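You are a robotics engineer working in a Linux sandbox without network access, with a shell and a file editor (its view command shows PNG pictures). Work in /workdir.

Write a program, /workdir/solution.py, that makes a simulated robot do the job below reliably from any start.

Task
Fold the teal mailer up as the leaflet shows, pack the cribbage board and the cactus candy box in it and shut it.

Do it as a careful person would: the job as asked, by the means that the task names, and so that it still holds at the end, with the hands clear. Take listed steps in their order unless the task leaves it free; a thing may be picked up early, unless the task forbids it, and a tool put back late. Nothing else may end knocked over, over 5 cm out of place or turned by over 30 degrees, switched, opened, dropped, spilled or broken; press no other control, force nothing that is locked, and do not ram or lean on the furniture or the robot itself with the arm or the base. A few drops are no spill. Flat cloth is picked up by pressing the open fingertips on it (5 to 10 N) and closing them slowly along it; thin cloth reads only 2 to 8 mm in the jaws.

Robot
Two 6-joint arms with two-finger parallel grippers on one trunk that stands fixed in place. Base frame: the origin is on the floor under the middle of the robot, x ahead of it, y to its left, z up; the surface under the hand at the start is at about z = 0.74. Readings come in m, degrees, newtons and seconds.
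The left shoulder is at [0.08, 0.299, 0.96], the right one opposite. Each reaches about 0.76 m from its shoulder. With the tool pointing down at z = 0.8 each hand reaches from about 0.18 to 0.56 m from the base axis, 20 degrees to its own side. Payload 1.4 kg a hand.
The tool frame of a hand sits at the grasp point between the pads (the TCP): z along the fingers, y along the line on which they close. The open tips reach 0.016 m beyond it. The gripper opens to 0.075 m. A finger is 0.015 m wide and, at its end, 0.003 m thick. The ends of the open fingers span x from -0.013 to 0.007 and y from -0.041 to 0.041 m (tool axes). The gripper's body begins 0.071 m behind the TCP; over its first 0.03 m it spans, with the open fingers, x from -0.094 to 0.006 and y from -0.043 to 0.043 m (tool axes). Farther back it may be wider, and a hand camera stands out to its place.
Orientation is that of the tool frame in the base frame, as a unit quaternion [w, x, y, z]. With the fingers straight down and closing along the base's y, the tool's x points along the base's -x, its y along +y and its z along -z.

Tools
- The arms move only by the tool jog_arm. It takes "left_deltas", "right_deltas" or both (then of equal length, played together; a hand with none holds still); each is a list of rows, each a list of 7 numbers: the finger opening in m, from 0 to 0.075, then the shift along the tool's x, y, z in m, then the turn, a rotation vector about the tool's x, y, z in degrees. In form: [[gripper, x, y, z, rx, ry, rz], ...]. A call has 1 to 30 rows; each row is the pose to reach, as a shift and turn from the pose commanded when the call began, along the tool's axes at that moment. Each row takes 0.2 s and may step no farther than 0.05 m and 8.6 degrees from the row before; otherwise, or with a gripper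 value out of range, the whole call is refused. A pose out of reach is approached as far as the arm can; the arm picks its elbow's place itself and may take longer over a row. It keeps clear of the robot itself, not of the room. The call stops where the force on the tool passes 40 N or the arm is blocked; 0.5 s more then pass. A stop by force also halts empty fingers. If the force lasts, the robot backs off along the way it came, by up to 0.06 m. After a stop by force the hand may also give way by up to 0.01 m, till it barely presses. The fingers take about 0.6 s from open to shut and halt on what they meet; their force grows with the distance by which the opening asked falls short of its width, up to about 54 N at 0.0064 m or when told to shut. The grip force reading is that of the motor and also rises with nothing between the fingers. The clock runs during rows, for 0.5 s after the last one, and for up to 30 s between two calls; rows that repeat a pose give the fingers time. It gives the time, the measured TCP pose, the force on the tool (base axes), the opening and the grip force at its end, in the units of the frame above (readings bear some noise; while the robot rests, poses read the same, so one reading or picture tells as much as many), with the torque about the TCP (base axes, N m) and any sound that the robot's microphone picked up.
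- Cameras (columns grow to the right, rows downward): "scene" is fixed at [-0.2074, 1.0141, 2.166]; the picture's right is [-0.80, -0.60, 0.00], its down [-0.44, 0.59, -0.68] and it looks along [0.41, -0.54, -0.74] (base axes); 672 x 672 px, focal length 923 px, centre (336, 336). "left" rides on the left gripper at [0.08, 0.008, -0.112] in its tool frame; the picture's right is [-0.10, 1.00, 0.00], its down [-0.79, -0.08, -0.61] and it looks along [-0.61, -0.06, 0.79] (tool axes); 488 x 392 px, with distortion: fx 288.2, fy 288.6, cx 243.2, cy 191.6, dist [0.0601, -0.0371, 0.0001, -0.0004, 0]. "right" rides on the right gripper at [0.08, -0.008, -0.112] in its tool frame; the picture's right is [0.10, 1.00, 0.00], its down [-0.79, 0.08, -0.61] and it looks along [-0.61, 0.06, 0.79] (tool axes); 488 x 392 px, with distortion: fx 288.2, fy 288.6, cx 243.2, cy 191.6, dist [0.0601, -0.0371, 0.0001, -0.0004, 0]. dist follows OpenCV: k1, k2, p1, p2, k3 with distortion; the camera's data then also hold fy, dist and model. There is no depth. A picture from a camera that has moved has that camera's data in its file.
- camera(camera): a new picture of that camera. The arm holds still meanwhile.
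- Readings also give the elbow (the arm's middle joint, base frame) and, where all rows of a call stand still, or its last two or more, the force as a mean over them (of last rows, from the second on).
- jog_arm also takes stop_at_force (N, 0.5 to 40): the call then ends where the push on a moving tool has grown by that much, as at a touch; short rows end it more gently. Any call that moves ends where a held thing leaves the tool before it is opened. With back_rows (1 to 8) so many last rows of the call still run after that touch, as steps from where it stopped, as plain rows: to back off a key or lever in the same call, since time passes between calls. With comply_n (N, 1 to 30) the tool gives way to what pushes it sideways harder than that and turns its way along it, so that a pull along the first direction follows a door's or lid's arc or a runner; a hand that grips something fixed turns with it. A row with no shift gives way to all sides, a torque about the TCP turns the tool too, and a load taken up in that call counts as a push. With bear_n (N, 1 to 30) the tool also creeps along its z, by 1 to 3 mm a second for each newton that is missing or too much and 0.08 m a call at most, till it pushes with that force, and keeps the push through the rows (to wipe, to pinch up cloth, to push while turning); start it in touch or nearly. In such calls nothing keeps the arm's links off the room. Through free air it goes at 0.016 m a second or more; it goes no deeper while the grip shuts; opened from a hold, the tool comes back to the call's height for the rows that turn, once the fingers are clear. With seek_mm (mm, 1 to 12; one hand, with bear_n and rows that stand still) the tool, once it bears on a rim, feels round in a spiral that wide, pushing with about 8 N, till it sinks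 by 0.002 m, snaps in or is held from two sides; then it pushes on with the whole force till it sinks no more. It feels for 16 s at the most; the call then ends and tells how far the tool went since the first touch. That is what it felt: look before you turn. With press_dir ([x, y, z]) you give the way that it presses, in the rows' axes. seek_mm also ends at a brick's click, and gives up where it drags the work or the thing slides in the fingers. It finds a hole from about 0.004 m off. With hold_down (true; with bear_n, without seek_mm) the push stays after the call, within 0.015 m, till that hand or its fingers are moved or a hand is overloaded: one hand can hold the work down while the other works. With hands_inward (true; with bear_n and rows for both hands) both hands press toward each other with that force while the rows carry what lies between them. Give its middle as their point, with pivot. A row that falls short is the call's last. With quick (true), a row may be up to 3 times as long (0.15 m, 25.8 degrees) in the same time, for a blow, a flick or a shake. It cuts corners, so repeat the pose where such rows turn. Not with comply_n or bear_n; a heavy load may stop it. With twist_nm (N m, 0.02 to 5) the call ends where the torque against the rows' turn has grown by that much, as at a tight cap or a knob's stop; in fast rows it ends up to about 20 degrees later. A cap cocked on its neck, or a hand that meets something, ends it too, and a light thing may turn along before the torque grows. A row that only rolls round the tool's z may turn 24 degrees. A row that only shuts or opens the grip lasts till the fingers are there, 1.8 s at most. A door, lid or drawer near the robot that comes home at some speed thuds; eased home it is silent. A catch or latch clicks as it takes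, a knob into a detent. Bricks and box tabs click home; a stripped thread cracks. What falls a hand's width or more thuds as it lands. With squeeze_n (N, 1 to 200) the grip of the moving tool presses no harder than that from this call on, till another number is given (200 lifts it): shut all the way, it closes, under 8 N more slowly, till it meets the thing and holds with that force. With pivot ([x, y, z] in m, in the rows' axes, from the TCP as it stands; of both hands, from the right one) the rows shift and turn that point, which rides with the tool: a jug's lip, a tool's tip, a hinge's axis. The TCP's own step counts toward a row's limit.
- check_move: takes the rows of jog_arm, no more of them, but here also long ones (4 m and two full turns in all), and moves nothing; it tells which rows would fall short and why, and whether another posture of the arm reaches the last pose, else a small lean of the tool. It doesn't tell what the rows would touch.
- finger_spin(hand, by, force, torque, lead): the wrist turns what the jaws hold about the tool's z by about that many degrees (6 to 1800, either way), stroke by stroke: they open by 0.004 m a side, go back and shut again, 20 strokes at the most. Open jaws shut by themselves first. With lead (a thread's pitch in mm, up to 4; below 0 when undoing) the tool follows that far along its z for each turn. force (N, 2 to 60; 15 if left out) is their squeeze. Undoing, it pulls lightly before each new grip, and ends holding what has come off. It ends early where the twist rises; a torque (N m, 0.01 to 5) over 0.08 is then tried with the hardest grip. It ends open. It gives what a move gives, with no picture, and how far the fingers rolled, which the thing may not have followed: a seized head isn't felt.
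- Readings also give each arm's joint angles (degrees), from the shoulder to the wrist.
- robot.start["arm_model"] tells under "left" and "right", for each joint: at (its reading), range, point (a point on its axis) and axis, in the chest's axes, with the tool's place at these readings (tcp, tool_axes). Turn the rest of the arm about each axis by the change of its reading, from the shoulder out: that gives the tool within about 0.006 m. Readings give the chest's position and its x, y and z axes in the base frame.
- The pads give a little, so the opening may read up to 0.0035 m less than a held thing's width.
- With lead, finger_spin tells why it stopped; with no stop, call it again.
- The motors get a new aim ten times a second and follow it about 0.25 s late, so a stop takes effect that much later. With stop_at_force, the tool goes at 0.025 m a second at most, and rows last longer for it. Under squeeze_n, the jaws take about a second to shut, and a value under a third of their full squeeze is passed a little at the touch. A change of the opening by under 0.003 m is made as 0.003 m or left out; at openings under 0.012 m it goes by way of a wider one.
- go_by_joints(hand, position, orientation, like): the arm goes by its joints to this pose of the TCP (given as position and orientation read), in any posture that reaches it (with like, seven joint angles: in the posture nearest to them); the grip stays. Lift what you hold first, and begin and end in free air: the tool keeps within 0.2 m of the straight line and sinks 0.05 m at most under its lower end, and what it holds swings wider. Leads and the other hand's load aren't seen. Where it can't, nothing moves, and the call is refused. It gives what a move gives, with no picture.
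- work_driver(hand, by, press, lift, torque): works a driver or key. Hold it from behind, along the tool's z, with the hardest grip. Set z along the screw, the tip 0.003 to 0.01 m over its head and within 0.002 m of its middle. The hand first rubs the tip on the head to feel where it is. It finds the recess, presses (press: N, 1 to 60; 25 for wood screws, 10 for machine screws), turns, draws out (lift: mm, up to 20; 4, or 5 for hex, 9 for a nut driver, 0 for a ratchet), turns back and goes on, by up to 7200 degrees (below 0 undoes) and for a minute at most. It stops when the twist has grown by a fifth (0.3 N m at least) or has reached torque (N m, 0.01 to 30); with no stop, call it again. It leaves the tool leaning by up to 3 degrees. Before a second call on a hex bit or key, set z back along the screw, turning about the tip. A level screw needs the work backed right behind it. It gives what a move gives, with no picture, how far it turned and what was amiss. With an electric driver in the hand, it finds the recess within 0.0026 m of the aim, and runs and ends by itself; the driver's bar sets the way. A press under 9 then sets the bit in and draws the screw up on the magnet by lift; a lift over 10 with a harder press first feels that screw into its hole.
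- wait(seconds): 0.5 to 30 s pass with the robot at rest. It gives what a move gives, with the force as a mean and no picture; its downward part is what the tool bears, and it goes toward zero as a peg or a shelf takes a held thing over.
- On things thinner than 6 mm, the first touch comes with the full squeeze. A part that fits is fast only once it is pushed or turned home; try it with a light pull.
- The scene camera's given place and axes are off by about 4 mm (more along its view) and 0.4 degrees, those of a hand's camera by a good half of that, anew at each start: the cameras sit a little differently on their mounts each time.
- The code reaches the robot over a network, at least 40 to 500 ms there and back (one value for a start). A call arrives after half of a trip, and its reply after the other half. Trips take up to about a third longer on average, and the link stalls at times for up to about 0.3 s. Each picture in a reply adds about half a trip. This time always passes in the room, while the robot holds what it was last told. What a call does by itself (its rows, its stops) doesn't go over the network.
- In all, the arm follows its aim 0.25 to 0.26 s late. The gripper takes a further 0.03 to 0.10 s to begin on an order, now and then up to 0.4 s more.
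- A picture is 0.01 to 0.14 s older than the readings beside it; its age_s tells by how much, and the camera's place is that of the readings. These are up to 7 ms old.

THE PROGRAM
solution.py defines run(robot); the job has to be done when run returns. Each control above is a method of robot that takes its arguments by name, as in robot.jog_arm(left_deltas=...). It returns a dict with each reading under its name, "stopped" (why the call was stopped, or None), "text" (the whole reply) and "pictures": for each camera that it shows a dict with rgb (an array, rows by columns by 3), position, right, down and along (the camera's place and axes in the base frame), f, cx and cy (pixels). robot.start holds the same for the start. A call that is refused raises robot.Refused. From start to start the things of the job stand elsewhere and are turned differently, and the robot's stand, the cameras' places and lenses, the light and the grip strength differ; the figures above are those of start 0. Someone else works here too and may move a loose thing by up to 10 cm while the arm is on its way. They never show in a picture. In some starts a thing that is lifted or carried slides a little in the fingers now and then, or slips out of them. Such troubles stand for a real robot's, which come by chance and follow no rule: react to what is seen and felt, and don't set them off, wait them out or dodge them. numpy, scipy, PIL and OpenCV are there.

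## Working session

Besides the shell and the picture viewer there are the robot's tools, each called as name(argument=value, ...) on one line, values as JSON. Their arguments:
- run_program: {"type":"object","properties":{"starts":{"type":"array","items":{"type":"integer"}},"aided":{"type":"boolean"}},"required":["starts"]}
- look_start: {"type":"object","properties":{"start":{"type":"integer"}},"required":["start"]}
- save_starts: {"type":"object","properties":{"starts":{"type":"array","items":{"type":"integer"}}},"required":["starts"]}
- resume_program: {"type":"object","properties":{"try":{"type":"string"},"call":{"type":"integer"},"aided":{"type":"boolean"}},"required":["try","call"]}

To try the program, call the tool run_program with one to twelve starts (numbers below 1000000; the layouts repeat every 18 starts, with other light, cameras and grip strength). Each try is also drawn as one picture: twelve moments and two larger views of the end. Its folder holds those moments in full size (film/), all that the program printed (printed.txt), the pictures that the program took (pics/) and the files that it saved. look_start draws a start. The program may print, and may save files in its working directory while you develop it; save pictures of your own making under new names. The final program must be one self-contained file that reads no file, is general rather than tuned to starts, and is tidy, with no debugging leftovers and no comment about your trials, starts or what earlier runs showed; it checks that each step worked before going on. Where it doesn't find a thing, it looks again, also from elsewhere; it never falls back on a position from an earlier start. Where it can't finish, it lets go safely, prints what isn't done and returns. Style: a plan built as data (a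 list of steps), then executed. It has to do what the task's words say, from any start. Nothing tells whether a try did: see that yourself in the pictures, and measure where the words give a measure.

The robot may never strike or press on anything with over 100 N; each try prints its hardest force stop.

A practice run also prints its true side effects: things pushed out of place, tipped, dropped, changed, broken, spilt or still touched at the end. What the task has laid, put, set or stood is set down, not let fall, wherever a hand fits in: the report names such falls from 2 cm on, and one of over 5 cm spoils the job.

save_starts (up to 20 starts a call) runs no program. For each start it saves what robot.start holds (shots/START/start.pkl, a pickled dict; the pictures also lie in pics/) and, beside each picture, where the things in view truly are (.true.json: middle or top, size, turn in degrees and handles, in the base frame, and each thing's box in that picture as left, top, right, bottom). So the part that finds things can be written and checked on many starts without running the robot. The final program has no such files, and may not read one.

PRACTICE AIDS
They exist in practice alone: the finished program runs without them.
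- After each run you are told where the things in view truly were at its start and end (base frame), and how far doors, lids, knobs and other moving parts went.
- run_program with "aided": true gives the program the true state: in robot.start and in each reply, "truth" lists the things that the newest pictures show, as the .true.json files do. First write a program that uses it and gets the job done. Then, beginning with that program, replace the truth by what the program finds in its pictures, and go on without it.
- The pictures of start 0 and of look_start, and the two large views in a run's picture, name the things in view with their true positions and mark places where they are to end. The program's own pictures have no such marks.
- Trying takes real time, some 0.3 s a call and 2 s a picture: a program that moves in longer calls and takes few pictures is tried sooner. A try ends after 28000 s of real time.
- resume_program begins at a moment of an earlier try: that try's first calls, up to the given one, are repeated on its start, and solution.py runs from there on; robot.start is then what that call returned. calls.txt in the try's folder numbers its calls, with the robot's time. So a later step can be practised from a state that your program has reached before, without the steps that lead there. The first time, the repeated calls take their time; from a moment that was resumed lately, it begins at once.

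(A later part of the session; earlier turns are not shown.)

```bash
cd /workdir; cat dev/ops.py
```

```text
from bot3 import *
A=np.array; L='left'; R='right'; Z=A((0,0,1.))
def here(b,h,off=(0,0,0)): return (inv(b.M)@b.tip(h)@np.r_[A(off)/1000,1])[:3]*1000
def hol(g): return A((0,g/2+3,0))
def stroke(b,x,roll,g1,Fd=19,Flat=5):
    """first stroke on the flat front wall"""
    Q=b.Q; o=lambda a:(180,0,a); lif=A((0,-37.5,0)); ye=-114.6
    b.go(left=Q((x,ye-6,25),o(-4),lif),gl=.075); b.look(L,quiet=1)
    b.go(left=Q((x,ye-6,5),o(-4),lif)); b.look(L,quiet=1); b.at[L]=lif/1000
    b.go(left=Q((x,ye-6,-1),o(-4),lif),Fl=(0,0,-2),v=.005,hold=0)
    b.go(left=Q((x,ye+9,-1),o(-4),lif),Fl=(0,2,-2),v=.005)
    p=here(b,L,hol(75)); p[2]=3; b.at[L]=A((0,.028,0))
    b.go(left=Q(p,o(-2.3),hol(75)),Fl=(0,0,-Fd),hold=0); b.go(Fl=(0,Flat,-Fd),hold=0)
    b.go(left=Q(p,o(-2.3),hol(75)),gl=.069,hold=2); b.show('sq',[L],hol(72)); p[1]-=2
    rollup(b,p,-2.3,roll,69,g1,3); b.w.x[48:51]+=b.M[:3,1]*.006; leave(b,p,roll,g1)
def rollup(b,p,a0,a1,g0,g1,parts=1,lx=0):
    o=lambda a:(180,lx*max(a,0)/a1,a); b.at[L]=hol(g0)/1000
    for t in np.split(np.linspace(0,1,7)[1:],parts):
        an=a0+(a1-a0)*t; gs=g0+(g1-g0)*t
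        b.go(left=[b.Q(p-[0,4*k,0],o(a),hol(g+2)) for k,a,g in zip(t,an,gs)],gl=list(gs/1000),Tl=(-.4,0,0),w=2.5); b.show(f'r{an[-1]:.0f}',[L],hol(gs[-1]+2))
def leave(b,p,a,g,back=22):
    o=lambda a:(180,0,a); p=here(b,L,hol(g+2)); p[2]=3
    b.go(left=b.Q(p,o(a-back),hol(g+2)),Tl=(0,0,0),Fl=(0,0,-8),hold=0)
    b.go(left=b.Q(p+[0,2,0],o(a-back),hol(75)),gl=.075,hold=2)
    b.go(left=b.Q(p+[0,4,8],o(0),hol(75)),Fl=(0,0,0)); b.show('up',[L]); b.w.loosen(4,2); b.look(L); b.where()
def seat(b,x,d,Fd):
    o=(180,0,-1); p=A((x,-51.5+d+3,3.)); b.at[L]=hol(75)/1000
    b.go(left=b.Q(p+4*Z,o,hol(75)),gl=.075); b.go(left=b.Q(p,o,hol(75)),Fl=(0,0,-Fd),v=.005,hold=0); return p,o
def stroke2(b,x,roll,d=11,Fd=18):
    p,o=seat(b,x,d,Fd); g=63*np.cos(rad(b.ang['fw']))+d-5; b.go(Fl=(0,3,-Fd),hold=0)
    b.go(left=b.Q(p-[0,1,0],o,hol(g+2)),gl=g/1000,hold=3); b.show('sq',[L],hol(g+2)); p[1]-=2
    rollup(b,p,0,roll,g,g-11,3,-8); leave(b,p,roll,g-11)
def shut(b,x,end,d=5,Fd=15):
    p,o=seat(b,x,d,Fd); g=63*np.cos(rad(b.ang['fw']))+d; oo=lambda a:(180,0,a)
    b.go(left=b.Q(p,o,hol(g)),gl=g/1000,hold=2); b.show('sq',[L],hol(g)); p[1]=-51.5+1.5+3
    for t in np.split(np.linspace(0,1,7)[1:],3):
        gs=g*(1-t); an=2+8*t
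        b.go(left=[b.Q(p,oo(a),hol(k+3)) for a,k in zip(an,gs)],gl=list(gs/1000),v=.003,hold=2); b.show('close',[L],hol(gs[-1]+3))
    b.at[L]=np.zeros(3); c=A((x,-51.5,1.5)); off=(0,0,3)
    b.go(left=b.Q(c,oo(end),off),Fl=(0,0,-10),Tl=(-.4,0,0),w=2.5); b.show('end',[L],off)
    b.go(left=b.Q(c,oo(0),off),Fl=(0,0,-5),Tl=(0,0,0),w=2.5); b.show('back',[L],off)
    b.go(gl=.03,hold=3); b.go(left=b.Q(c+80*Z,oo(0)),Fl=(0,0,0)); b.show('up',[L]); b.w.loosen(4,2); b.look(L); b.where()
def contact(ang,n,E,u,o,s):
    """pose data of a closed fingertip pushing panel n's outer face; E edge point, u direction edge->crease (panel coords)"""
    f=frames(ang)[n]; e=at(ang,n,*E); nz=f[:3,2]; a=ori(*o)[:,2]; uu=f[:3,:2]@A(u,float)
    p=e+s*(a if a@nz<0 else uu); return p,corner(o,nz),nz
def sweep(b,h,angf,n,E,u,of,angles,s=15,T=2,Nr=0,other={},**kw):
    Ps=[];Fs=[]
    for a in angles:
        p,c,nz=contact(angf(a),n,E,u,of(a),s); Ps.append(b.Q(p,of(a),c)); Fs.append(nz*T+Nr*frames(angf(a))[n][:3,:2]@A(u,float))
    b.at[h]=np.zeros(3); b.go(**{h:Ps,'F'+h[0]:Fs},**other,**kw); return c
def press(b,h,p,o,F,look=True):
    c=corner(o,(0,0,-1)); p=A(p,float); b.at[h]=c/1000
    b.go(**{h:b.Q(p+12*Z,o,c)})
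    if look: b.look(h,quiet=1)
    b.go(**{h:b.Q(p,o,c)},v=.006,hold=0,free=False); b.go(**{'F'+h[0]:(0,0,-F)},hold=0)
def touch_edge(b,h,p,u,o,c,N,gap=0):
    Q=b.Q; p=A(p,float); u=A(u,float); b.at[h]=A(c)/1000; k=h[0]; mv=lambda P,**kw:b.go(**{h:Q(P,o,c)},**kw)
    mv(p-6*u+14*Z,**{'g'+k:gap}); b.look(h,quiet=1); mv(p-6*u+4*Z,v=.01)
    mv(p-6*u-Z,v=.005,hold=0,**{'F'+k:-2*Z}); mv(p+2*u-Z,v=.004,**{'F'+k:(N+1)*u-2*Z})
def wait(b,t):
    b.last=b.r.wait(seconds=t); b.note(b.last.get('truth',[]))
def inplane(a,lx,az=180):
    """tool in the plane of a wall rolled by a about x, leaning by lx along the wall"""
    return Rx(-a)@Ry(lx)@ori(az)
def QR(b,p,Rm,off=(0,0,0)): return b.M@T(Rm,A(p,float)/1000)@T(None,-A(off,float)/1000)
def shut2(b,x,end=52,d=5,Fd=15,t=12,lx=-14):
    p,o=seat(b,x,d,Fd); g=63*np.cos(rad(b.ang['fw']))+d; oo=lambda a:(180,0,a)
    b.go(left=b.Q(p,o,hol(g)),gl=g/1000,hold=2); b.show('sq',[L],hol(g)); p[1]=-51.5+1.5+3
    k=np.linspace(0,1,7)[1:]; gs=g*(1-k); an=2+8*k
    b.go(left=[QR(b,p+Z*1.5*t_,inplane(a,lx*t_),hol(g_+3)) for a,g_,t_ in zip(an,gs,k)],gl=list(gs/1000),v=.003,hold=2); b.show('close',[L],hol(gs[-1]+3))
    b.at[L]=np.zeros(3); c=A((x,-51.5,1.5)); off=(0,0,5)
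    b.go(left=[QR(b,c,inplane(a,lx),off) for a in(20,end)],Fl=(0,0,-5),Tl=(-.25,0,0),w=4); b.show('end',[L],off)
    wait(b,t); b.show('held',[L],off)
    b.go(left=[QR(b,c,inplane(a,lx),off) for a in(20,-3)],Fl=(0,0,-2),Tl=(0,0,0),w=4); b.show('back',[L],off)
    b.go(gl=.03,hold=3); b.go(left=b.Q(c+80*Z,oo(0)),Fl=(0,0,0)); b.show('up',[L]); b.w.loosen(4,2); b.look(L); b.where()
def park(b,h,c,yaw,to,toyaw):
    G=lambda p,y,z:T(ori(y),(p[0],p[1],.74+z)); k='g'+h[0]
    b.go(**{h:G(c,yaw,.10),k:.075}); b.go(**{h:G(c,yaw,.004)}); b.go(**{k:.03},hold=3); b.go(**{h:[G(c,yaw,.06),G(to,toyaw,.06),G(to,toyaw,.005)]}); b.go(**{k:.075},hold=3); b.go(**{h:G(to,toyaw,.10)})
def grasp_front(b,h,x,az,depth=22,lx=0):
    a=np.clip(b.ang['fw']-90,-25,0); c=A((x,-51.5,1.5)); G=lambda d:QR(b,c,inplane(a,lx,az),(0,0,d)); k='g'+h[0]
    b.go(**{h:G(80),k:.03}); b.look(h,quiet=1); b.go(**{h:G(depth)}); b.go(**{k:0},hold=3); b.show('grasp',[h])
def rolled(b,G,r):
    piv=A((88*np.sign(r),0,0))/1000; return b.M@T(Ry(r),piv-Ry(r)@piv)@inv(b.M)@G
def backwall(b):
    Q=b.Q; o=(290,-57,-18); cc=corner(o,(0,0,-1))
    b.go(left=Q((-190,215,70),o,cc),gl=0); b.look(L,quiet=1)
    grasp_front(b,R,30,0); g=b.des[R]
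    b.go(right=rolled(b,g,11),left=Q((-110,228,30),o,cc),w=3); b.show('tilt',[R])
    b.go(left=[Q((-95,228,4),o,cc),Q((-48,228,4),o,cc)],v=.015); b.show('under',[L],cc)
    b.go(right=rolled(b,g,1),w=3); oR=(0,0,-2); c=A((0,-18,0)); b.at[R]=c/1000
    b.go(right=Q((30,-33,14),oR,c),gr=.03,hold=2); b.show('rel',[R],c); b.go(right=Q((30,-33,3),oR,c),v=.006,hold=0,free=False); b.go(Fr=(0,0,-22),hold=0); b.show('press',[R],c); b.cam(L)
    Ps=[];Fs=[]
    for k,(w,l,y) in enumerate([(25,12,'e'),(42,18,'e'),(58,16,195),(70,10,150),(80,5,103),(102,0,103)],1):
        ang=dict(bw=w,l=l); t=min(1,k/4); o=A((290,-57,-18))*(1-t)+A((262,-51,16))*t
        if y=='e': p,c,nz=contact(ang,'tf',(-72.6,224),(1,0),o,26); F=.5
        else: n='l' if y>114 else 'bw'; nz=frames(ang)[n][:3,2]; p=at(ang,n,-60,y); c=corner(o,nz); F=1 if k<5 else 2.5
        Ps.append(Q(p+3*Z,o,c)); Fs.append(F*nz)
    b.at[L]=np.zeros(3); b.go(left=Ps,Fl=Fs,v=.015); b.show('swept',[L],c); wait(b,4)
    b.go(left=[Q((-62,72,52),o,c),Q((-150,135,80),o)],Fl=(0,0,0),v=.02); p=here(b,R); b.go(right=[Q(p+[0,-4,10],oR),Q(p+[0,-10,85],oR)],Fr=(0,0,0),gr=.04); b.show('free')
def overbend_front(b,x,Mt,end=53,lx=-14,t=12):
    grasp_front(b,L,x,180,20,lx); c=A((x,-51.5,1.5)); E=lambda a:T(inplane(a,lx),c/1000)@T(None,(0,0,-.020)); M0=b.M; Mt=Mt.copy(); Mt[2,3]=M0[2,3]; a0=np.clip(b.ang['fw']-90,-25,0)
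    b.go(left=[interp(M0,Mt,u)@E(a0*(1-u)) for u in(.5,1)],w=4,v=.012); setbox(b,Mt,0,0); b.M0=b.M; b.show('moved',[L]); b.at[L]=np.zeros(3)
    b.go(left=[b.M@E(a) for a in(20,38,end)],Fl=(0,0,-2),Tl=(-.15,0,0),w=4); b.show('end',[L]); wait(b,t); b.show('held',[L])
    b.go(left=[b.M@E(a) for a in(38,20,-4)],Fl=(0,0,0),Tl=(0,0,0),w=4); b.show('back',[L]); b.go(gl=.03,hold=2); b.go(left=b.M@E(-4)@T(None,(0,0,-.07))); b.w.loosen(5,3); b.look(L); b.where()
def setbox(b,Mt,mm=6,deg=3):
    w=b.w; w.x[48:50]=Mt[:2,3]; w.x[53]=np.arctan2(Mt[1,0],Mt[0,0]); w.loosen(mm,deg)
def overbend_back(b,h,Mt,top=143,t=12):
    s=-1 if h==L else 1; k='g'+h[0]
    E=lambda th,d=0:T(Rx(th-90)@Ry(s*30)@ori(0 if s<0 else 180),at(dict(bw=th),'bw',s*109,51.5+37,1.5)/1000)@T(None,(0,0,-d/1000))
    th=b.ang['bw']; tw=lambda G:T(Rz(s*6)@Rx(6)@G[:3,:3],G[:3,3])
    b.go(**{h:b.M@tw(E(th,55)),k:.03}); b.look(h); b.go(**{h:b.M@tw(E(th))},v=.015); b.show('at',[h]); b.cam(h); b.go(**{k:0},hold=3); b.show('grasp',[h])
    M0=b.M; Mt=Mt.copy(); Mt[2,3]=M0[2,3]
    b.go(**{h:[interp(M0,Mt,u)@E(th+6+(95-th-6)*u) for u in(.25,.5,.75,1)]},w=4,v=.012); setbox(b,Mt,0,0); b.M0=b.M; b.show('moved',[h])
    for a in(120,132,top):
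        b.go(**{h:[b.M@E(a-6),b.M@E(a)]},w=4); b.show(f'a{a}',[h])
    b.cam('scene'); wait(b,t); b.show('held',[h])
    b.go(**{h:[b.M@E(a) for a in(130,115,100,85)]},w=4); b.show('back',[h]); b.go(**{k:.03},hold=2); b.go(**{h:b.M@E(85,70)}); b.show('free',[h]); b.w.loosen(6,3); b.look(h); b.where()
def other(h): return R if h==L else L
def sgn(h): return -1 if h==L else 1
def mir(o,s): return tuple(o) if s<0 else (180-o[0],-o[1],o[2])
def wallgrip(h,x,lean,a=0,d=0,z=32):
    s=sgn(h); return T(inplane(a,s*lean,0 if s>0 else 180),at(dict(fw=90+a),'fw',s*x,-51.5-z,1.5)/1000)@T(None,(0,0,-d/1000))
def hold_front(b,h,x,lean,Mt,F=5,z=32):
    k='g'+h[0]; a=np.clip(b.ang['fw']-90,-25,0); G=lambda a,d:wallgrip(h,x,lean,a,d,z); b.at[h]=np.zeros(3)
    b.go(**{h:b.M@G(a,65),k:.03}); b.look(h); b.go(**{h:b.M@G(a,0)}); b.show('at',[h]); b.go(**{k:0},hold=3); b.show('grasp',[h])
    M0=b.M; Mt=Mt.copy(); Mt[2,3]=M0[2,3]
    b.go(**{h:[interp(M0,Mt,u)@G(a*(1-u),0) for u in(.5,1)]},w=4,v=.012); setbox(b,Mt,4,2); b.M0=b.M; b.show('moved',[h])
    b.look(h); b.where(); b.go(**{'F'+h[0]:(0,0,-F)},hold=0)
def carry(b,h,Mt,F=5):
    M0=b.M; Mt=Mt.copy(); Mt[2,3]=M0[2,3]; G=inv(M0)@b.des[h]; k='F'+h[0]
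    b.go(**{k:(0,0,0)},hold=0); b.go(**{h:[interp(M0,Mt,u)@G for u in(.5,1)]},w=4,v=.015); setbox(b,Mt,3,1.5); b.M0=b.M; b.go(**{k:(0,0,-F)},hold=0); b.show('carried',[h])
def unhold(b,h):
    b.go(**{'F'+h[0]:(0,0,0)},hold=0); b.go(**{'g'+h[0]:.03},hold=2); b.go(**{h:b.des[h]@T(None,(0,0,-.07))})
EARK={-1:[340,-10,-28,320,-26,-10,312,-36,-2],1:[250,-54,3,280,-52,-7,339,-26,-24]}
def ear(b,h,t,top=148,hold=6,r=34,zc=22):
    s=sgn(h); n=h[0]+'fb'[t>0]+'e'; k=h[0]
    def P(th,dr=0):
        ang=dict(b.ang,**{n:th}); nz=frames(ang)[n][:3,2]; o=mir([np.interp(th,(-10,65,148),EARK[t][i::3]) for i in range(3)],s)
        return b.Q(at(ang,n,s*(85+r+dr),t*(51.5+zc)),o,corner(o,nz)),nz
    up=lambda G,d:G@T(None,(0,0,-d/1000))
    b.at[h]=np.zeros(3); b.go(**{h:up(P(-20)[0],70),'g'+k:0}); b.look(h); b.go(**{h:P(-20)[0]},v=.02); b.show('behind',[h]); b.cam(h)
    for ths in((0,20,40),(60,80,100),(120,135,top)):
        b.go(**{h:[P(th)[0] for th in ths],'F'+k:[P(th)[1]*np.interp(th,(0,40,140),(0,1,1.5)) for th in ths]},v=.01); b.show(f'{n}{ths[-1]}',[h])
    b.cam(h); wait(b,hold); b.show('held',[h])
    b.go(**{h:[P(th)[0] for th in(125,100,75)]+[up(P(70)[0],70)],'F'+k:(0,0,0)},v=.015); b.show('free',[h])
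def nudge(b,h):
    s=sgn(h); o=mir((255,-58,8),s)
    def P(a): ang=dict(bw=a); nz=frames(ang)['bw'][:3,2]; return b.Q(at(ang,'bw',s*72,51.5+48),o,corner(o,nz))
    b.go(**{h:[b.Q((s*170,40,80),o),b.Q((s*150,95,55),o),P(55)]}); b.go(**{h:P(90),'F'+h[0]:(0,-.7,0)},v=.008,hold=2); b.show('nudge',[h])
    b.go(**{h:[P(60),b.Q((s*170,90,60),o)],'F'+h[0]:(0,0,0)},v=.015); b.show('off',[])
def flap_under(b,h,y=-8):
    s=sgn(h); g=other(h); k=h[0]; Q=b.Q; o=(270,s*52,0); cc=corner(o,(0,0,-1)); G=b.des[g]; b.at[h]=np.zeros(3)
    b.go(**{h:Q((s*250,y,60),o,cc),'g'+k:0}); b.look(h)
    b.go(**{g:rolled(b,G,-s*7),'F'+g[0]:(0,0,0),h:Q((s*238,y,20),o,cc)},w=3); b.show('tilt',[g])
    b.go(**{h:[Q((s*235,y,4),o,cc),Q((s*197,y,4),o,cc)]},v=.015); b.show('under',[h],cc); b.cam(h)
    b.go(**{g:G,'F'+g[0]:(0,0,-5)},w=3); b.show('down',[g])
def flap_up(b,h,y=-8):
    s=sgn(h); k=h[0]; Q=b.Q
    for part in([(15,3),(30,6)],[(45,9),(60,10)],[(75,10),(90,12)]):
        Ps=[];Fs=[]
        for w,e in part:
            ang={k+'ow':w,k+'wt':e,k+'iw':e}; t=np.clip((w-30)/60,0,1); o=(270,s*(52-17*t),-28*t)
            p,c,nz=contact(ang,k+'iw',(s*219.5,y),(-s,0),o,25); Ps.append(Q(p,o,c)); Fs.append(.8*nz)
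        b.go(**{h:Ps,'F'+k:Fs},v=.015); b.show(f'w{w}',[h],c)
    b.cam(h)
def side_roll(b,h,y=-3,ly=-32):
    s=sgn(h); k=h[0]; Q=b.Q; g=50; off=(0,s*(g/2+1.5),0); b.at[h]=A(off)/1000
    def P(psi,lam,r=37):
        ang={k+'ow':90,k+'wt':psi/2,k+'iw':psi/2}; nz=frames(ang)[k+'iw'][:3,2]
        return Q(at(ang,k+'iw',s*(158.1+r),y,-1.5),(270,s*lam,ly),off),nz*1.5
    b.go(**{h:P(30,35)[0],'g'+k:[g/1000]},v=.004,hold=2); b.show('open',[h],off)
    for part in([(50,35),(70,33)],[(90,25)]):
        b.go(**{h:[P(*a)[0] for a in part],'F'+k:[P(*a)[1] for a in part]},v=.01); b.show(f'psi{part[-1][0]}',[h],off)
    b.cam(h); off=(0,-s*g/2,0)
    for z,lam in((40,15),(28,6),(20,0)):
        b.go(**{h:Q((s*90.5,y,z),(270,s*lam,ly),off),'F'+k:(0,0,-1.5)},v=.01); b.show(f'z{z}',[h],off)
    b.cam(h); b.at[h]=np.zeros(3)
    for gs in((42,34),(26,18),(13,)):
        b.go(**{h:[Q((s*90.5,y,20),(270,0,ly),(0,-s*max(g,10)/2,0)) for g in gs],'g'+k:list(A(gs)/1000),'F'+k:(0,0,0)},v=.003,hold=3); b.show(f'g{gs[-1]}',[h])

def press_ear(b,h,F=7,r=19,o=(180,-32,-22)):
    s=sgn(h); k=h[0]; o=mir(o,s); c=A((0,corner(o,(0,0,-1))[1],0)); b.at[h]=np.zeros(3)
    P=lambda a,dz=0:b.Q(at(dict(b.ang,bw=a),k+'be',s*(85+r),111.7,1.5)+dz*Z,o,c); a=b.ang['bw']
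    b.go(**{h:P(a,35),'g'+k:0}); b.look(h); b.go(**{h:P(a,0)},v=.006,hold=0,free=False); b.go(**{'F'+k:(0,0,-3)},hold=1); b.show('on',[h])
    b.go(**{h:P(93),'F'+k:(0,-1,-F)},v=.004,hold=2); b.show('pressed',[h]); b.cam(h)
def eargrip(s,th,d=0): return T(Rx(th-90)@Ry(s*30)@ori(0 if s<0 else 180),at(dict(bw=th),'bw',s*109,51.5+37,1.5)/1000)@T(None,(0,0,-d/1000))
def hold_ear(b,h,Mt,F=5,to=91):
    s=sgn(h); k='g'+h[0]; E=lambda *a:eargrip(s,*a); th=b.ang['bw']; b.at[h]=np.zeros(3)
    b.go(**{h:b.M@E(th,55),k:.03}); b.look(h); b.go(**{h:b.M@E(th)},v=.015); b.show('at',[h]); b.go(**{k:0},hold=3); b.show('grasp',[h])
    M0=b.M; Mt=Mt.copy(); Mt[2,3]=M0[2,3]
    b.go(**{h:[interp(M0,Mt,u)@E(th+(to-th)*u) for u in(.25,.5,.75,1)]},w=4,v=.012); setbox(b,Mt,4,2); b.M0=b.M; b.go(**{'F'+h[0]:(0,0,-F)},hold=0); b.show('moved',[h])
def side_press(b,h,Fs=(5,10,15,20)):
    s=sgn(h); k=h[0]; o=mir((180,0,-15),s); Q=b.Q; p=here(b,h); x=p[0]
    b.go(**{'g'+k:.026},hold=2); b.go(**{h:T(None,(0,0,.068))@b.des[h]}); b.travel(**{h:Q((x,0,90),o),'g'+k:0}); b.cam(h); b.at[h]=np.zeros(3)
    b.go(**{h:Q((x,0,68),o)},v=.006,free=False); b.show('top',[h])
    for F in Fs: b.go(**{'F'+k:(0,0,-F)},hold=2); b.show(f'F{F}',[h])
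    b.go(**{h:Q((x,0,100),o),'F'+k:(0,0,0)}); b.show('off',[h])
def side_lock(b,h,y=-3,ly=-32):
    s=sgn(h); k=h[0]; P=lambda z,l=0:b.Q((s*84.5,y,z),(270,s*l,ly)); b.heard=''; pr=lambda:print('     ',b.ang[k+'wt'],b.ang[k+'iw'])
    b.go(**{'g'+k:.0095},hold=5); b.show('light',[h]); pr()
    b.go(**{h:[P(20,-4),P(16,4),P(12,0)]},v=.003,w=2); b.show('drag',[h]); pr(); x=here(b,h)[0]
    b.go(**{'g'+k:.026},hold=2); b.go(**{h:T(None,(0,0,.075))@b.des[h]}); b.show('free',[h]); pr()
    if 'click' in b.heard: return True
    o=mir((180,0,-20),s); b.travel(**{h:b.Q((x-s*3,0,85),o),'g'+k:0}); b.go(**{h:b.Q((x-s*3,0,68),o)},v=.006,free=False,hold=0)
    b.go(**{'F'+k:(0,0,-10)},hold=2); b.show('press',[h]); pr(); b.go(**{h:b.Q((x,0,100),o),'F'+k:(0,0,0)}); b.show('off',[h]); pr()
    return 'click' in b.heard
def unear(b,h):
    unhold(b,h); b.go(**{h:T(None,b.M[:3,0]*sgn(h)*.04)@b.des[h]})
def rise(b,h,z=.95,g=None):
    G=b.des[h].copy(); G[2,3]=z; b.go(**{h:G,'F'+h[0]:(0,0,0)},**({} if g is None else {'g'+h[0]:g}))
def pack(b,h,c,yaw,az,width,zt,z0,y=3,ly=-9,lx=0):
    """zt: tip height over the item's underside, z0: height of what it goes on"""
    k='g'+h[0]; G=lambda z:T(ori(yaw,lx),(c[0]+z*np.tan(rad(lx)),c[1],.74+z)); b.at[h]=np.zeros(3); o=(az,0,ly); z=z0+zt+width/2*np.sin(rad(-ly))
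    b.travel(**{h:G(.10),k:.075}); b.go(**{h:G(.03)}); b.go(**{h:G(zt/1000)},v=.01); b.go(**{k:width/1000-.008},hold=4); b.show('grip',[h])
    b.go(**{h:G(.10)}); b.travel(**{h:b.Q((sgn(h)*150,y-35,110),o)}); b.go(**{h:b.Q((0,y-10,100),o)})
    b.go(**{h:b.Q((0,y,z+12),o)},v=.02); b.show('low',[h]); b.go(**{h:b.Q((0,y,z-2),o)},v=.005,free=False); b.show('down',[h])
    b.go(**{k:width/1000+.007},hold=3); b.go(**{h:[b.Q((0,y-10,90),o),b.Q((sgn(h)*150,y-45,110),o)]}); b.show('out',[h])
WINGK={h:[226,-35,-7,264,-39,-15,268,-42,-36] for h in H}
def wing(b,h,top=150,hold=8,r=42,zc=58):
    s=sgn(h); n=h[0]+'lw'; k=h[0]
    def P(th,dr=0):
        ang=dict(b.ang,bw=90,l=np.interp(th,(-5,20,45,75,110,142),(0,13,21,19,6,-2)),**{n:th}); nz=frames(ang)[n][:3,2]; o=mir([np.interp(th,(-20,60,150),WINGK[h][i::3]) for i in range(3)],s)
        return b.Q(at(ang,n,s*(77.3+r+dr),114.6+zc),o,corner(o,nz)),nz
    up=lambda G,d:G@T(None,(0,0,-d/1000))
    b.at[h]=np.zeros(3); b.travel(**{h:up(P(-20)[0],70),'g'+k:0}); b.look(h); b.go(**{h:P(-20)[0]},v=.02); b.show('behind',[h]); b.cam(h)
    for ths in((0,20),(35,50),(65,80),(95,110),(125,140),(top,)):
        b.go(**{h:[P(th)[0] for th in ths],'F'+k:[P(th)[1]*np.interp(th,(0,40,140),(0,2.5,3)) for th in ths]},v=.01); b.show(f'{n}{ths[-1]}',[h])
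    b.cam(h); wait(b,hold); b.show('held',[h])
    b.go(**{h:[P(th)[0] for th in(125,100,75)]+[up(P(70)[0],70)],'F'+k:(0,0,0)},v=.015); b.show('free',[h])
def resync(b):
    for h in H:
        b.goj(h,b.pose(h)); b.bias[h]=np.zeros(6); b.qd[h]=b.qr(h); b.des[h]=b.tip(h); b.F[h]=np.zeros(3); b.dirn[h]=np.zeros(6)
def flap_pt(h,l,tf,o,r=37,x=28,out=0):
    ang=dict(bw=90,l=l,tf=tf); nz=frames(ang)['tf'][:3,2]; o=mir(o,sgn(h))
    return pose(at(ang,'tf',sgn(h)*x,214+r,-out),o,corner(o,nz)),nz
def close_lid(b,h):
    s=sgn(h); g=other(h); k=h[0]; O=lambda u:[np.interp(u,(0,1,2),c) for c in zip((235,-42,2),(180,-28,3),(176,-20,-20))]
    def run(keys,**kw):
        P=[flap_pt(h,l,tf,O(u)) for u,l,tf,F in keys]
        b.go(**{h:[b.M@p for p,n in P],'F'+k:[n*key[3] for (p,n),key in zip(P,keys)]},**kw); b.show('lid%d/%d'%keys[-1][1:3],H)
    b.at[h]=np.zeros(3); b.at[g]=np.zeros(3); G=flap_pt(h,-6,0,O(0))[0]
    b.travel(**{h:b.M@T(None,(s*.11,-.01,-.01))@G,'g'+k:0}); b.go(**{h:[b.M@T(None,(s*.07,0,0))@G,b.M@G]}); b.show('behind',[h])
    run([(.1,10,2,.3),(.3,25,6,.5),(.5,42,10,.7)],v=.02); run([(.7,60,12,.8),(.9,78,15,1)],v=.02); run([(1,86,22,1.5)],v=.01); b.cam(h)
    o=mir((175,-28,27),-s); B=lambda y,z:b.Q((s*28,y,z),o,corner(o,(0,-1,0)))
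    b.travel(**{g:B(95,110),'g'+g[0]:0}); b.look(g); b.go(**{g:B(62,35)}); b.go(**{g:B(52,35)},v=.005,free=False); b.show('stop',[g])
    run([(1.2,85,42,2),(1.4,83,58,2.7),(1.5,80,72,3)],v=.008); b.cam(h)
    b.go(**{'F'+g[0]:(0,-2.5,0)},hold=0)
    run([(1.7,70,85,3.3),(1.9,60,95,3.6)],v=.008); run([(2,50,105,4)],v=.008); b.cam(h); run([(2,50,118,4)],v=.006); b.cam(h); run([(2,64,114,4)],v=.006); b.cam(h); b.cam('scene')
def press_lid(b,h,F=12):
    s=sgn(h); g=other(h); k=h[0]; o=mir((180,-20,-5),s); c=corner(o,(0,0,-1))
    b.go(**{h:T(None,b.M[:3,:3]@[0,-.02,.012])@b.des[h],'F'+k:(0,0,0),'F'+g[0]:(0,0,0)},v=.01); b.show('let go'); b.cam(h)
    b.go(**{h:[b.Q((s*15,-70,135),o,c),b.Q((s*10,-22,135),o,c)]}); b.heard=''
    b.go(**{h:[b.Q((s*10,-26,105),o,c),b.Q((s*10,-33,80),o,c)],'F'+k:(0,0,-2)},v=.008); b.show('half',[h])
    b.go(**{h:b.Q((s*10,-35,66),o,c),'F'+k:(0,0,-4)},v=.005); b.show('down',[h]); b.go(**{'F'+k:(0,0,-F)},hold=3); b.show('pressed',[h]); wait(b,3)
    b.go(**{h:b.Q((s*60,-45,150),o,c),'F'+k:(0,0,0),g:b.des[g]@T(None,(0,0,-.1))}); b.show('off'); wait(b,3); b.show('end',[]); print(b.heard)
```

```bash
cd /workdir; cat dev/bot3.py dev/lib.py
```

```text
from lib import *
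from est import *
from card import truthM, short
import warnings, os, glob; warnings.simplefilter('ignore')
KJ=np.array([80,80,80,10,10,10.]); DB=np.radians([.2,.6,.6,.5,.5,.4])
def fmt(v,k=1): return '['+' '.join(f'{a:.{k}f}' for a in v)+']'
class Abort(Exception): pass
class Bot3(Bot):
    def __init__(s,robot):
        super().__init__(robot); s.w=World(s.arm); w=s.w
        M=truthM(robot.start['truth']); w.x[48:51]=M[:3,3]; w.x[53]=np.arctan2(M[1,0],M[0,0]); s.M0=M
        s.qd={h:s.qr(h) for h in H}; s.des={h:s.tip(h) for h in H}; s.dirn={h:np.zeros(6) for h in H}; s.F={h:np.zeros(3) for h in H}
        s.at={h:np.zeros(3) for h in H}; s.ang={}; s.bias={h:np.zeros(6) for h in H}; s.npic=0; s.seen={}
        for h in H: w.see_tips(h,robot.start['pictures'][h],inv(s.pose(h)@TIP)@campose(robot.start['pictures'][h]))
    def ckpt(s,name):
        d={k:v for k,v in s.__dict__.items() if k not in('r','log','last')}; d['last']={k:v for k,v in s.last.items() if k!='pictures'}
        os.makedirs('/workdir/ck',exist_ok=True); pickle.dump(d,open(f"/workdir/ck/{name}.pkl",'wb')); print('ckpt',name,'t',s.last['time'])
    @classmethod
    def load(c,robot,name):
        s=c.__new__(c); s.__dict__.update(pickle.load(open(f"/workdir/ck/{name}.pkl",'rb'))); s.r=robot; s.log=[]; s.__dict__.setdefault('bias',{h:np.zeros(6) for h in H})
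        s.M0=s.M; s.shown={}; print('resume',name,s.last['time'],robot.start.get('time')); return s
    @property
    def M(s): return s.w.box()
    def qr(s,h): return s.arm[h].ik(s.pose(h),s.q(h))[0]
    def tip(s,h): return s.w.tip(h,s.qr(h))
    def P(s,p,z,x,off=(0,0,0)): return s.M@T(tool(z,x),np.array(p,float)/1000)@T(None,-np.array(off,float)/1000)
    def note(s,tr):
        for t in tr:
            if 'now' in t: s.ang[short(t['name'])]=t['now']
            s.seen[t['name']]=t
    def look(s,h,cheat=True,quiet=False):
        d=s.cam(h); s.note(s.truth.values()); s.truth={}; w=s.w
        if cheat:
            for n,a in s.ang.items():
                if abs(a)>.7 or abs(w.angles()[n])>.7: w.set_angle(n,a,1)
        s.npic+=1; s.log[-1]['ang']=dict(s.ang); s.log[-1]['w']=(w.x.copy(),w.P.copy())
        if h=='scene': return w.fit(h,d,None,campose(d),draw=f'fit{s.npic:03d}.png')
        m=inv(s.pose(h)@TIP)@campose(d); q=s.qr(h)
        if s.last[h+'_finger_gap']>.0745 and len(w.shift[h])<4: w.see_tips(h,d,m)
        w.moved(h,q); A=inv(s.M)@s.tip(h); i=w.fit(h,d,q,w.mount(h,m),draw=f'fit{s.npic:03d}.png'); B=inv(s.M)@s.tip(h)
        if not quiet or not i['ok']: print(f"  look{s.npic} {h[0]} {i['n']}/{i['of']} chi{i['chi']:.0f}",fmt((B-A)[:3,3]*1000),'' if i['ok'] else 'BAD')
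        for k in H: s.des[k]=w.tip(k,s.qd[k])
        return i
    def go(s,left=None,right=None,gl=None,gr=None,Fl=None,Fr=None,v=.03,w=6,hold=1,ff=1.,free=True,Tl=None,Tr=None,**kw):
        way={h:([p] if isinstance(p,np.ndarray) else list(p)) for h,p in (('left',left),('right',right)) if p is not None}
        Fn={}
        for h,F in(('left',Fl),('right',Fr)):
            if F is not None: way.setdefault(h,[s.des[h]]); Fn[h]=np.array(F,float).reshape(-1,3)@s.M[:3,:3].T
        if not way: r=s.move(gl=gl,gr=gr,hold=hold,**kw); s.note(r.get('truth',[])); return r
        n=max(len(p) for p in way.values()); Fw={}
        for h in way:
            way[h]=[s.des[h]]+way[h]+[way[h][-1]]*(n-len(way[h])); f=list(Fn.get(h,[s.F[h]])); Fw[h]=[s.F[h]]+f+[f[-1]]*(n-len(f))
        rows={h:[] for h in way}; g=dict(left=gl,right=gr); gw={h:[s.grip[h]]+list(g[h])+[g[h][-1]]*n for h in way if np.ndim(g[h])}; gr_={h:[] for h in gw}
        s.__dict__.setdefault('Tq',{h:np.zeros(3) for h in H}); T0=dict(s.Tq)
        for h,t in(('left',Tl),('right',Tr)):
            if t is not None: s.Tq[h]=s.M[:3,:3]@np.array(t,float)
        for i in range(n):
            k=max(1,int(np.ceil(max(max(d[0]/v,d[1]/w,np.linalg.norm(Fw[h][i+1]-Fw[h][i])/2.5) for h in way for d in [dist(way[h][i],way[h][i+1])])-1e-6)))
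            for h in way: rows[h]+=[(interp(way[h][i],way[h][i+1],(j+1)/k),Fw[h][i]+(Fw[h][i+1]-Fw[h][i])*(j+1)/k) for j in range(k)]
            for h in gw: gr_[h]+=[gw[h][i]+(gw[h][i+1]-gw[h][i])*(j+1)/k for j in range(k)]
        out={}; g.update(gr_); gl,gr=g['left'],g['right']
        for h in way:
            q=s.qd[h]; o=[]; bad=0
            for j,(G,F) in enumerate(rows[h]):
                qn,e=s.w.ik(h,G,q); dq=qn-q; q=qn; bad=max(bad,e)
                s.dirn[h]=np.clip(s.dirn[h]+dq/np.radians(.15),-1,1)
                Mq,J,_=s.arm[h].fk(q,True); Jt=J[:3]+np.cross(J[3:].T,Mq[:3,:3]@(s.at[h]+[0,0,.016])).T
                o.append(s.arm[h].fk(q+s.bias[h]+ff*DB*s.dirn[h]+(Jt.T@F+J[3:].T@(T0[h]+(s.Tq[h]-T0[h])*min(1,(j+1)/3)))/KJ))
            if bad>1e-3: print('   IK fails',h,round(bad,3),np.degrees(q).round())
            if bad>5e-3: raise Abort
            s.qd[h]=q; s.des[h]=G; s.F[h]=F; out[h]=o
        if s.__dict__.get('chk',1):
            import plan
            Mi=inv(s.M); worst={}; N=len(rows[h])
            for j in range(N-1,-1,-3):
                st={h:rows[h][j] if h in rows else (s.des[h],s.F[h]) for h in H}
                c=plan.check(s.M,s.ang,{h:(Mi@st[h][0],1000*(s.grip[h] if g[h] is None else g[h][j] if h in gw else g[h]),Mi[:3,:3]@st[h][1]) for h in H},{h:s.qd[h] for h in H})
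                for n,v in c.items(): worst[n]=min(worst.get(n,v),v)
            wn=' '.join(f'{n}={v:.0f}({t})' for n,(v,t) in worst.items() if n[1:] in('joint','shelf','arm','ands','stand') and v<(5 if n[1:]=='joint' else 12))
            if wn and wn!=s.__dict__.get('wn'): print('   warn',wn)
            s.wn=wn
            if min(worst['lshelf'][0],worst['rshelf'][0])<8 or worst['hands'][0]<0: raise Abort
        r=s.move(**out,gl=gl,gr=gr,v=.048,w=8.4,hold=hold,**kw); s.note(r.get('truth',[]))
        if s.log[-1]['kind']=='stop':
            if not kw: s.show('STOP'); raise Abort
            for h in way: s.qd[h]=s.qr(h); s.des[h]=s.tip(h); s.F[h]=np.zeros(3)
        else:
            for h in way:
                if not s.F[h].any() and free: s.bias[h]=np.clip(s.bias[h]+s.qd[h]-s.qr(h),-rad(3),rad(3))
        return r
    def show(s,tag,hs=H,off=(0,0,0)):
        Mi=inv(s.M); o=tag; off=np.r_[np.array(off)/1000,1]
        for h in hs:
            p=(Mi@s.tip(h)@off)[:3]*1000; d=(Mi@s.des[h]@off)[:3]*1000
            o+=f" |{h[0]}{fmt(p)} e{fmt(p-d)} F{fmt(Mi[:3,:3]@s.last[h+'_wrist_force'],0)}"
            if s.grip[h]>0 or s.last[h+'_finger_gap']>.001: o+=f" g{s.last[h+'_finger_gap']*1000:.1f}/{s.last[h+'_finger_force']:.0f}"
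        T_={short(t['name']):t for t in s.last.get('truth',[])}
        m=T_.get('tm')
        if m:
            d=(inv(s.M0)@[*m['centre'],1])[:3]*1000; y=(m['yaw']-np.degrees(np.arctan2(s.M0[1,0],s.M0[0,0]))+270)%360-180 if 0 else (m['yaw']-np.degrees(np.arctan2(s.M0[1,0],s.M0[0,0]))+180)%360-180
            if np.abs(d[:2]).max()>3.9 or abs(y)>1.6 or m['tilt']: o+=f" |M{fmt(d,0)} {y:.0f} t{m['tilt']}"
        old=s.__dict__.setdefault('shown',{}); ch={n:t['now'] for n,t in sorted(T_.items()) if 'now' in t and abs(t['now']-old.get(n,0))>1.6}; old.update(ch)
        o+=' '+' '.join(f"{n}={v:.0f}" for n,v in ch.items())
        print(o)
def ori(az,lx=0,ly=0): return rv(rad([-ly,lx,0]))@tool((0,0,-1),(np.cos(rad(az)),np.sin(rad(az)),0))
def pose(p,o,off=(0,0,0)): return T(ori(*o),np.array(p,float)/1000)@T(None,-np.array(off,float)/1000)
def boxpose(x,y,yaw): return T(Rz(yaw),(x,y,.74))
def at(ang,n,x,y,z=0): return (frames(ang)[n]@[x/1000,y/1000,z/1000,1])[:3]*1000
def Q(s,p,o,off=(0,0,0)): return s.M@pose(p,o,off)
Bot3.Q=Q
def where(s):
    M=s.M; t=s.seen.get('teal mailer',{}); print('  box est',fmt(M[:3,3]*1000),round(np.degrees(np.arctan2(M[1,0],M[0,0])),1),'true',t.get('centre'),t.get('yaw'))
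Bot3.where=where
def cheat_box(s):
    t=s.seen['teal mailer']; w=s.w
    for i,v,sd in((48,t['centre'][0],.002),(49,t['centre'][1],.002),(53,rad(t['yaw']),rad(1))): w.reset(i,v,sd)
Bot3.cheat_box=cheat_box
def drag2(b,Mt,N=6,mu=.6,r=.135):
    M0=b.M; th=np.degrees(logR(Mt[:3,:3]@M0[:3,:3].T)[2]); u=M0[:3,:3]@[-r,0,0]
    loc={h:inv(M0)@np.r_[M0[:3,3]+s*u+[0,0,.003],1] for h,s in zip(H,(1,-1))}
    R={'left':ori(170),'right':ori(190)}
    G=lambda M,h,dz=0:T(R[h],(M@loc[h])[:3]+[0,0,dz])
    b.go(**{h:G(M0,h,.05) for h in H},gl=0,gr=0); b.look('left',quiet=True); b.look('right',quiet=True)
    b.go(**{h:G(M0,h,.004) for h in H}); b.go(**{h:G(M0,h) for h in H},Fl=(0,0,-N),Fr=(0,0,-N),v=.005)
    loc={h:inv(M0)@np.r_[b.tip(h)[:2,3],.743,1] for h in H}
    for it in range(2):
        p={h:b.tip(h)[:3,3] for h in H}; a=loc['left']-loc['right']; c=p['left']-p['right']
        yaw=np.degrees(np.arctan2(c[1],c[0])-np.arctan2(a[1],a[0])); mid=(p['left']+p['right'])/2-Rz(yaw)@(loc['left']+loc['right'])[:3]/2
        M1=boxpose(mid[0],mid[1],yaw); d=dist(M1,Mt); print('  drag',fmt(mid*1000),round(yaw,1))
        if it: break
        n=max(1,int(d[1]/8)); Ms=[interp(M1,Mt,k/n) for k in range(n+1)]
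        F={h:[] for h in H}
        for h in H:
            for A,B in zip(Ms,Ms[1:]):
                v=((B-A)@loc[h])[:3]; v[2]=0; v=v/max(np.linalg.norm(v),.003)*mu*N+[0,0,-N]; F[h].append(b.M[:3,:3].T@v)
        b.go(**{h:[G(M,h) for M in Ms] for h in H},Fl=[F['left'][0]]+F['left'],Fr=[F['right'][0]]+F['right'],v=.015); b.show('drag')
    cur={h:T(R[h],b.tip(h)[:3,3]) for h in H}
    b.go(**cur,Fl=(0,0,-N),Fr=(0,0,-N),hold=0); b.go(**{h:T(None,(0,0,.05))@cur[h] for h in H},Fl=(0,0,0),Fr=(0,0,0))
    w=b.w; w.x[48:50]=mid[:2]; w.x[53]=rad(yaw); w.loosen(15,8); b.look('left'); b.look('right'); b.where()
def corner(o,d,gap=0,soft=.15):
    """finger-end corner that leads along d (box frame), in tool mm"""
    v=ori(*o).T@np.array(d,float); v/=np.linalg.norm(v)
    return np.array([7*np.clip(v[0]/soft,-1,1),(gap/2+3)*np.clip(v[1]/soft,-1,1),0])

def guarded(f):
    def run(robot):
        try: f(robot)
        except Abort: print('ABORT')
    return run
def home(h,z=.86): s=1 if h=='left' else -1; return T(ori(180),(.33,s*.33,z))
def travel(s,gl=None,gr=None,**goal):
    """joint-space path to each hand's goal"""
    way={}; Q1={}
    for h,G in goal.items():
        q,e=s.w.ik(h,G,s.arm[h].ik(G@inv(TIP))[0])
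        if e>5e-3: print('   no IK',h,round(e,3),np.degrees(q).round()); raise Abort
        Q1[h]=q
    n=int(max(np.degrees(np.abs(Q1[h]-s.qd[h])).max() for h in goal)/15)+1
    for h in goal: way[h]=[s.w.tip(h,s.qd[h]+(Q1[h]-s.qd[h])*(i+1)/n) for i in range(n)]
    return s.go(**way,gl=gl,gr=gr,v=.04,w=8)
Bot3.travel=travel
import numpy as np, json, pickle
from kin import *
np.set_printoptions(precision=4,suppress=True,linewidth=200)
H=('left','right')
def reading(r,h): return T(q2R(r[h+'_orientation']),r[h+'_position'])
def interp(A,B,t):
    return T(rv(logR(B[:3,:3]@A[:3,:3].T)*t)@A[:3,:3],A[:3,3]*(1-t)+B[:3,3]*t)
def dist(A,B): return np.linalg.norm(A[:3,3]-B[:3,3]),np.degrees(np.linalg.norm(logR(B[:3,:3]@A[:3,:3].T)))
class Bot:
    def __init__(s,robot):
        s.r=robot; s.last=robot.start
        s.cmd={h:reading(s.last,h) for h in H}; s.grip={h:0.075 for h in H}
        s.arm={h:Arm(pickle.load(open('/workdir/shots/0/start.pkl','rb')),h) for h in H}
        s.truth={}; s.log=[]
    def rec(s,kind,**k):
        s.log.append(dict(kind=kind,cmd={h:s.cmd[h].copy() for h in H},r={a:b for a,b in s.last.items() if a not in('pictures','text','arm_model')},**k))
    def save(s): pickle.dump(s.log,open('log.pkl','wb'))
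    def pose(s,h): return reading(s.last,h)
    def q(s,h): return np.radians(np.array(s.last[h+'_joint angles'])[IDX])
    def move(s,left=None,right=None,gl=None,gr=None,v=0.03,w=6,hold=0,**kw):
        way={h:([p] if isinstance(p,np.ndarray) else list(p)) for h,p in (('left',left),('right',right)) if p is not None}
        gs={}
        for h,g in (('left',gl),('right',gr)):
            if g is not None:
                gs[h]=list(np.atleast_1d(g)); s.grip[h]=gs[h][-1]; way.setdefault(h,[s.cmd[h]])
        n=max(len(p) for p in way.values())
        for h in way: way[h]=[s.cmd[h]]+way[h]+[way[h][-1]]*(n-len(way[h]))
        rows={h:[] for h in way}; gap={h:[] for h in way}
        for i in range(n):
            k=max(1,int(np.ceil(max(max(d[0]/v,d[1]/w) for d in (dist(way[h][i],way[h][i+1]) for h in way))-1e-6)))
            for h in way: rows[h]+=[interp(way[h][i],way[h][i+1],(j+1)/k) for j in range(k)]; gap[h]+=[gs[h][min(i,len(gs[h])-1)] if h in gs else s.grip[h]]*k
        for h in way: rows[h]+=[rows[h][-1]]*hold; gap[h]+=gap[h][-1:]*hold
        N=len(rows[h])
        nxt=0
        while nxt<N:
            a=nxt; nxt+=30; args={}
            for h in way:
                Ci=inv(s.cmd[h]); out=[]
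                for P,g in zip(rows[h][a:a+30],gap[h][a:a+30]):
                    D=Ci@P; out.append([float(g),*map(float,D[:3,3]),*map(float,np.degrees(logR(D[:3,:3])))])
                args[h+'_deltas']=out
            r=s.r.jog_arm(**args,**kw); s.last=r
            for h in way: s.cmd[h]=rows[h][a:a+30][-1]
            extra={k:x for k,x in r.items() if not k.startswith(('left_','right_','chest')) and k not in('text','time','truth','pictures','stopped') and 'joints allow' not in k and 'stops so far' not in k}
            if 'heard' in r: s.heard=getattr(s,'heard','')+r['heard']
            if extra and not (r['stopped'] and 'held thing' in r['text'] and len(extra)==1): print('   !',str(extra)[:230])
            if r['stopped'] and 'held thing' in r['text']:
                import re
                for h in H:
                    if h not in way: way[h]=None; rows[h]=[s.cmd[h]]*N; gap[h]=[s.grip[h]]*N
                    s.cmd[h]=s.pose(h)
                nxt=min(N-1,a+int(re.search(r'stopped in row (\d+)',r['text']).group(1))); s.rec('move')
                k=int(max(max(d[0]/.04,d[1]/7) for d in (dist(s.cmd[h],rows[h][nxt]) for h in way)))
                for h in way: rows[h][nxt:nxt]=[interp(s.cmd[h],rows[h][nxt],(j+1)/(k+1)) for j in range(k)]; gap[h][nxt:nxt]=[gap[h][nxt]]*k
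                N+=k; continue
            if r['stopped'] or any('out of reach' in k for k in r):
                for h in H: s.cmd[h]=s.pose(h)
                s.rec('stop'); break
            s.rec('move')
        return r
    def goj(s,h,G):
        q,e=s.arm[h].ik(G)
        like=np.degrees(np.insert(q,2,0)).tolist()
        s.last=s.r.go_by_joints(hand=h,position=G[:3,3].tolist(),orientation=R2q(G[:3,:3]),like=like); s.cmd[h]=G
        return s.last
    def cam(s,c):
        r=s.r.camera(camera=c)
        for t in r.get('truth',[]): s.truth[t['name'].replace('teal mailer ','')]=t
        s.rec('cam',cam=c,pic=r['pictures'][c]); return r['pictures'][c]
    def show(s,tag,hs=H):
        for h in hs:
            P=s.pose(h); C=s.cmd[h]
            Mi=inv(getattr(s,'M',np.eye(4))); tip=lambda A:(Mi@A@[0,0,.016,1])[:3]*1000
            print(tag,h[0],'tip',tip(P).round(1),'err',(tip(P)-tip(C)).round(1),'F',(Mi[:3,:3]@s.last[h+'_wrist_force']).round(1),'gap',s.last[h+'_finger_gap'])
    def tr(s):
        T_={t['name'].replace('teal mailer ',''):t for t in s.last.get('truth',[])}
        s.truth.update(T_)
        m=T_.get('teal mailer',{})
        print('   T',m.get('centre'),m.get('yaw'),m.get('tilt'),' '.join(f"{''.join(w[0] for w in n.split())}={t['now']:.0f}" for n,t in sorted(T_.items()) if 'now' in t and abs(t['now'])>0.7))
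```

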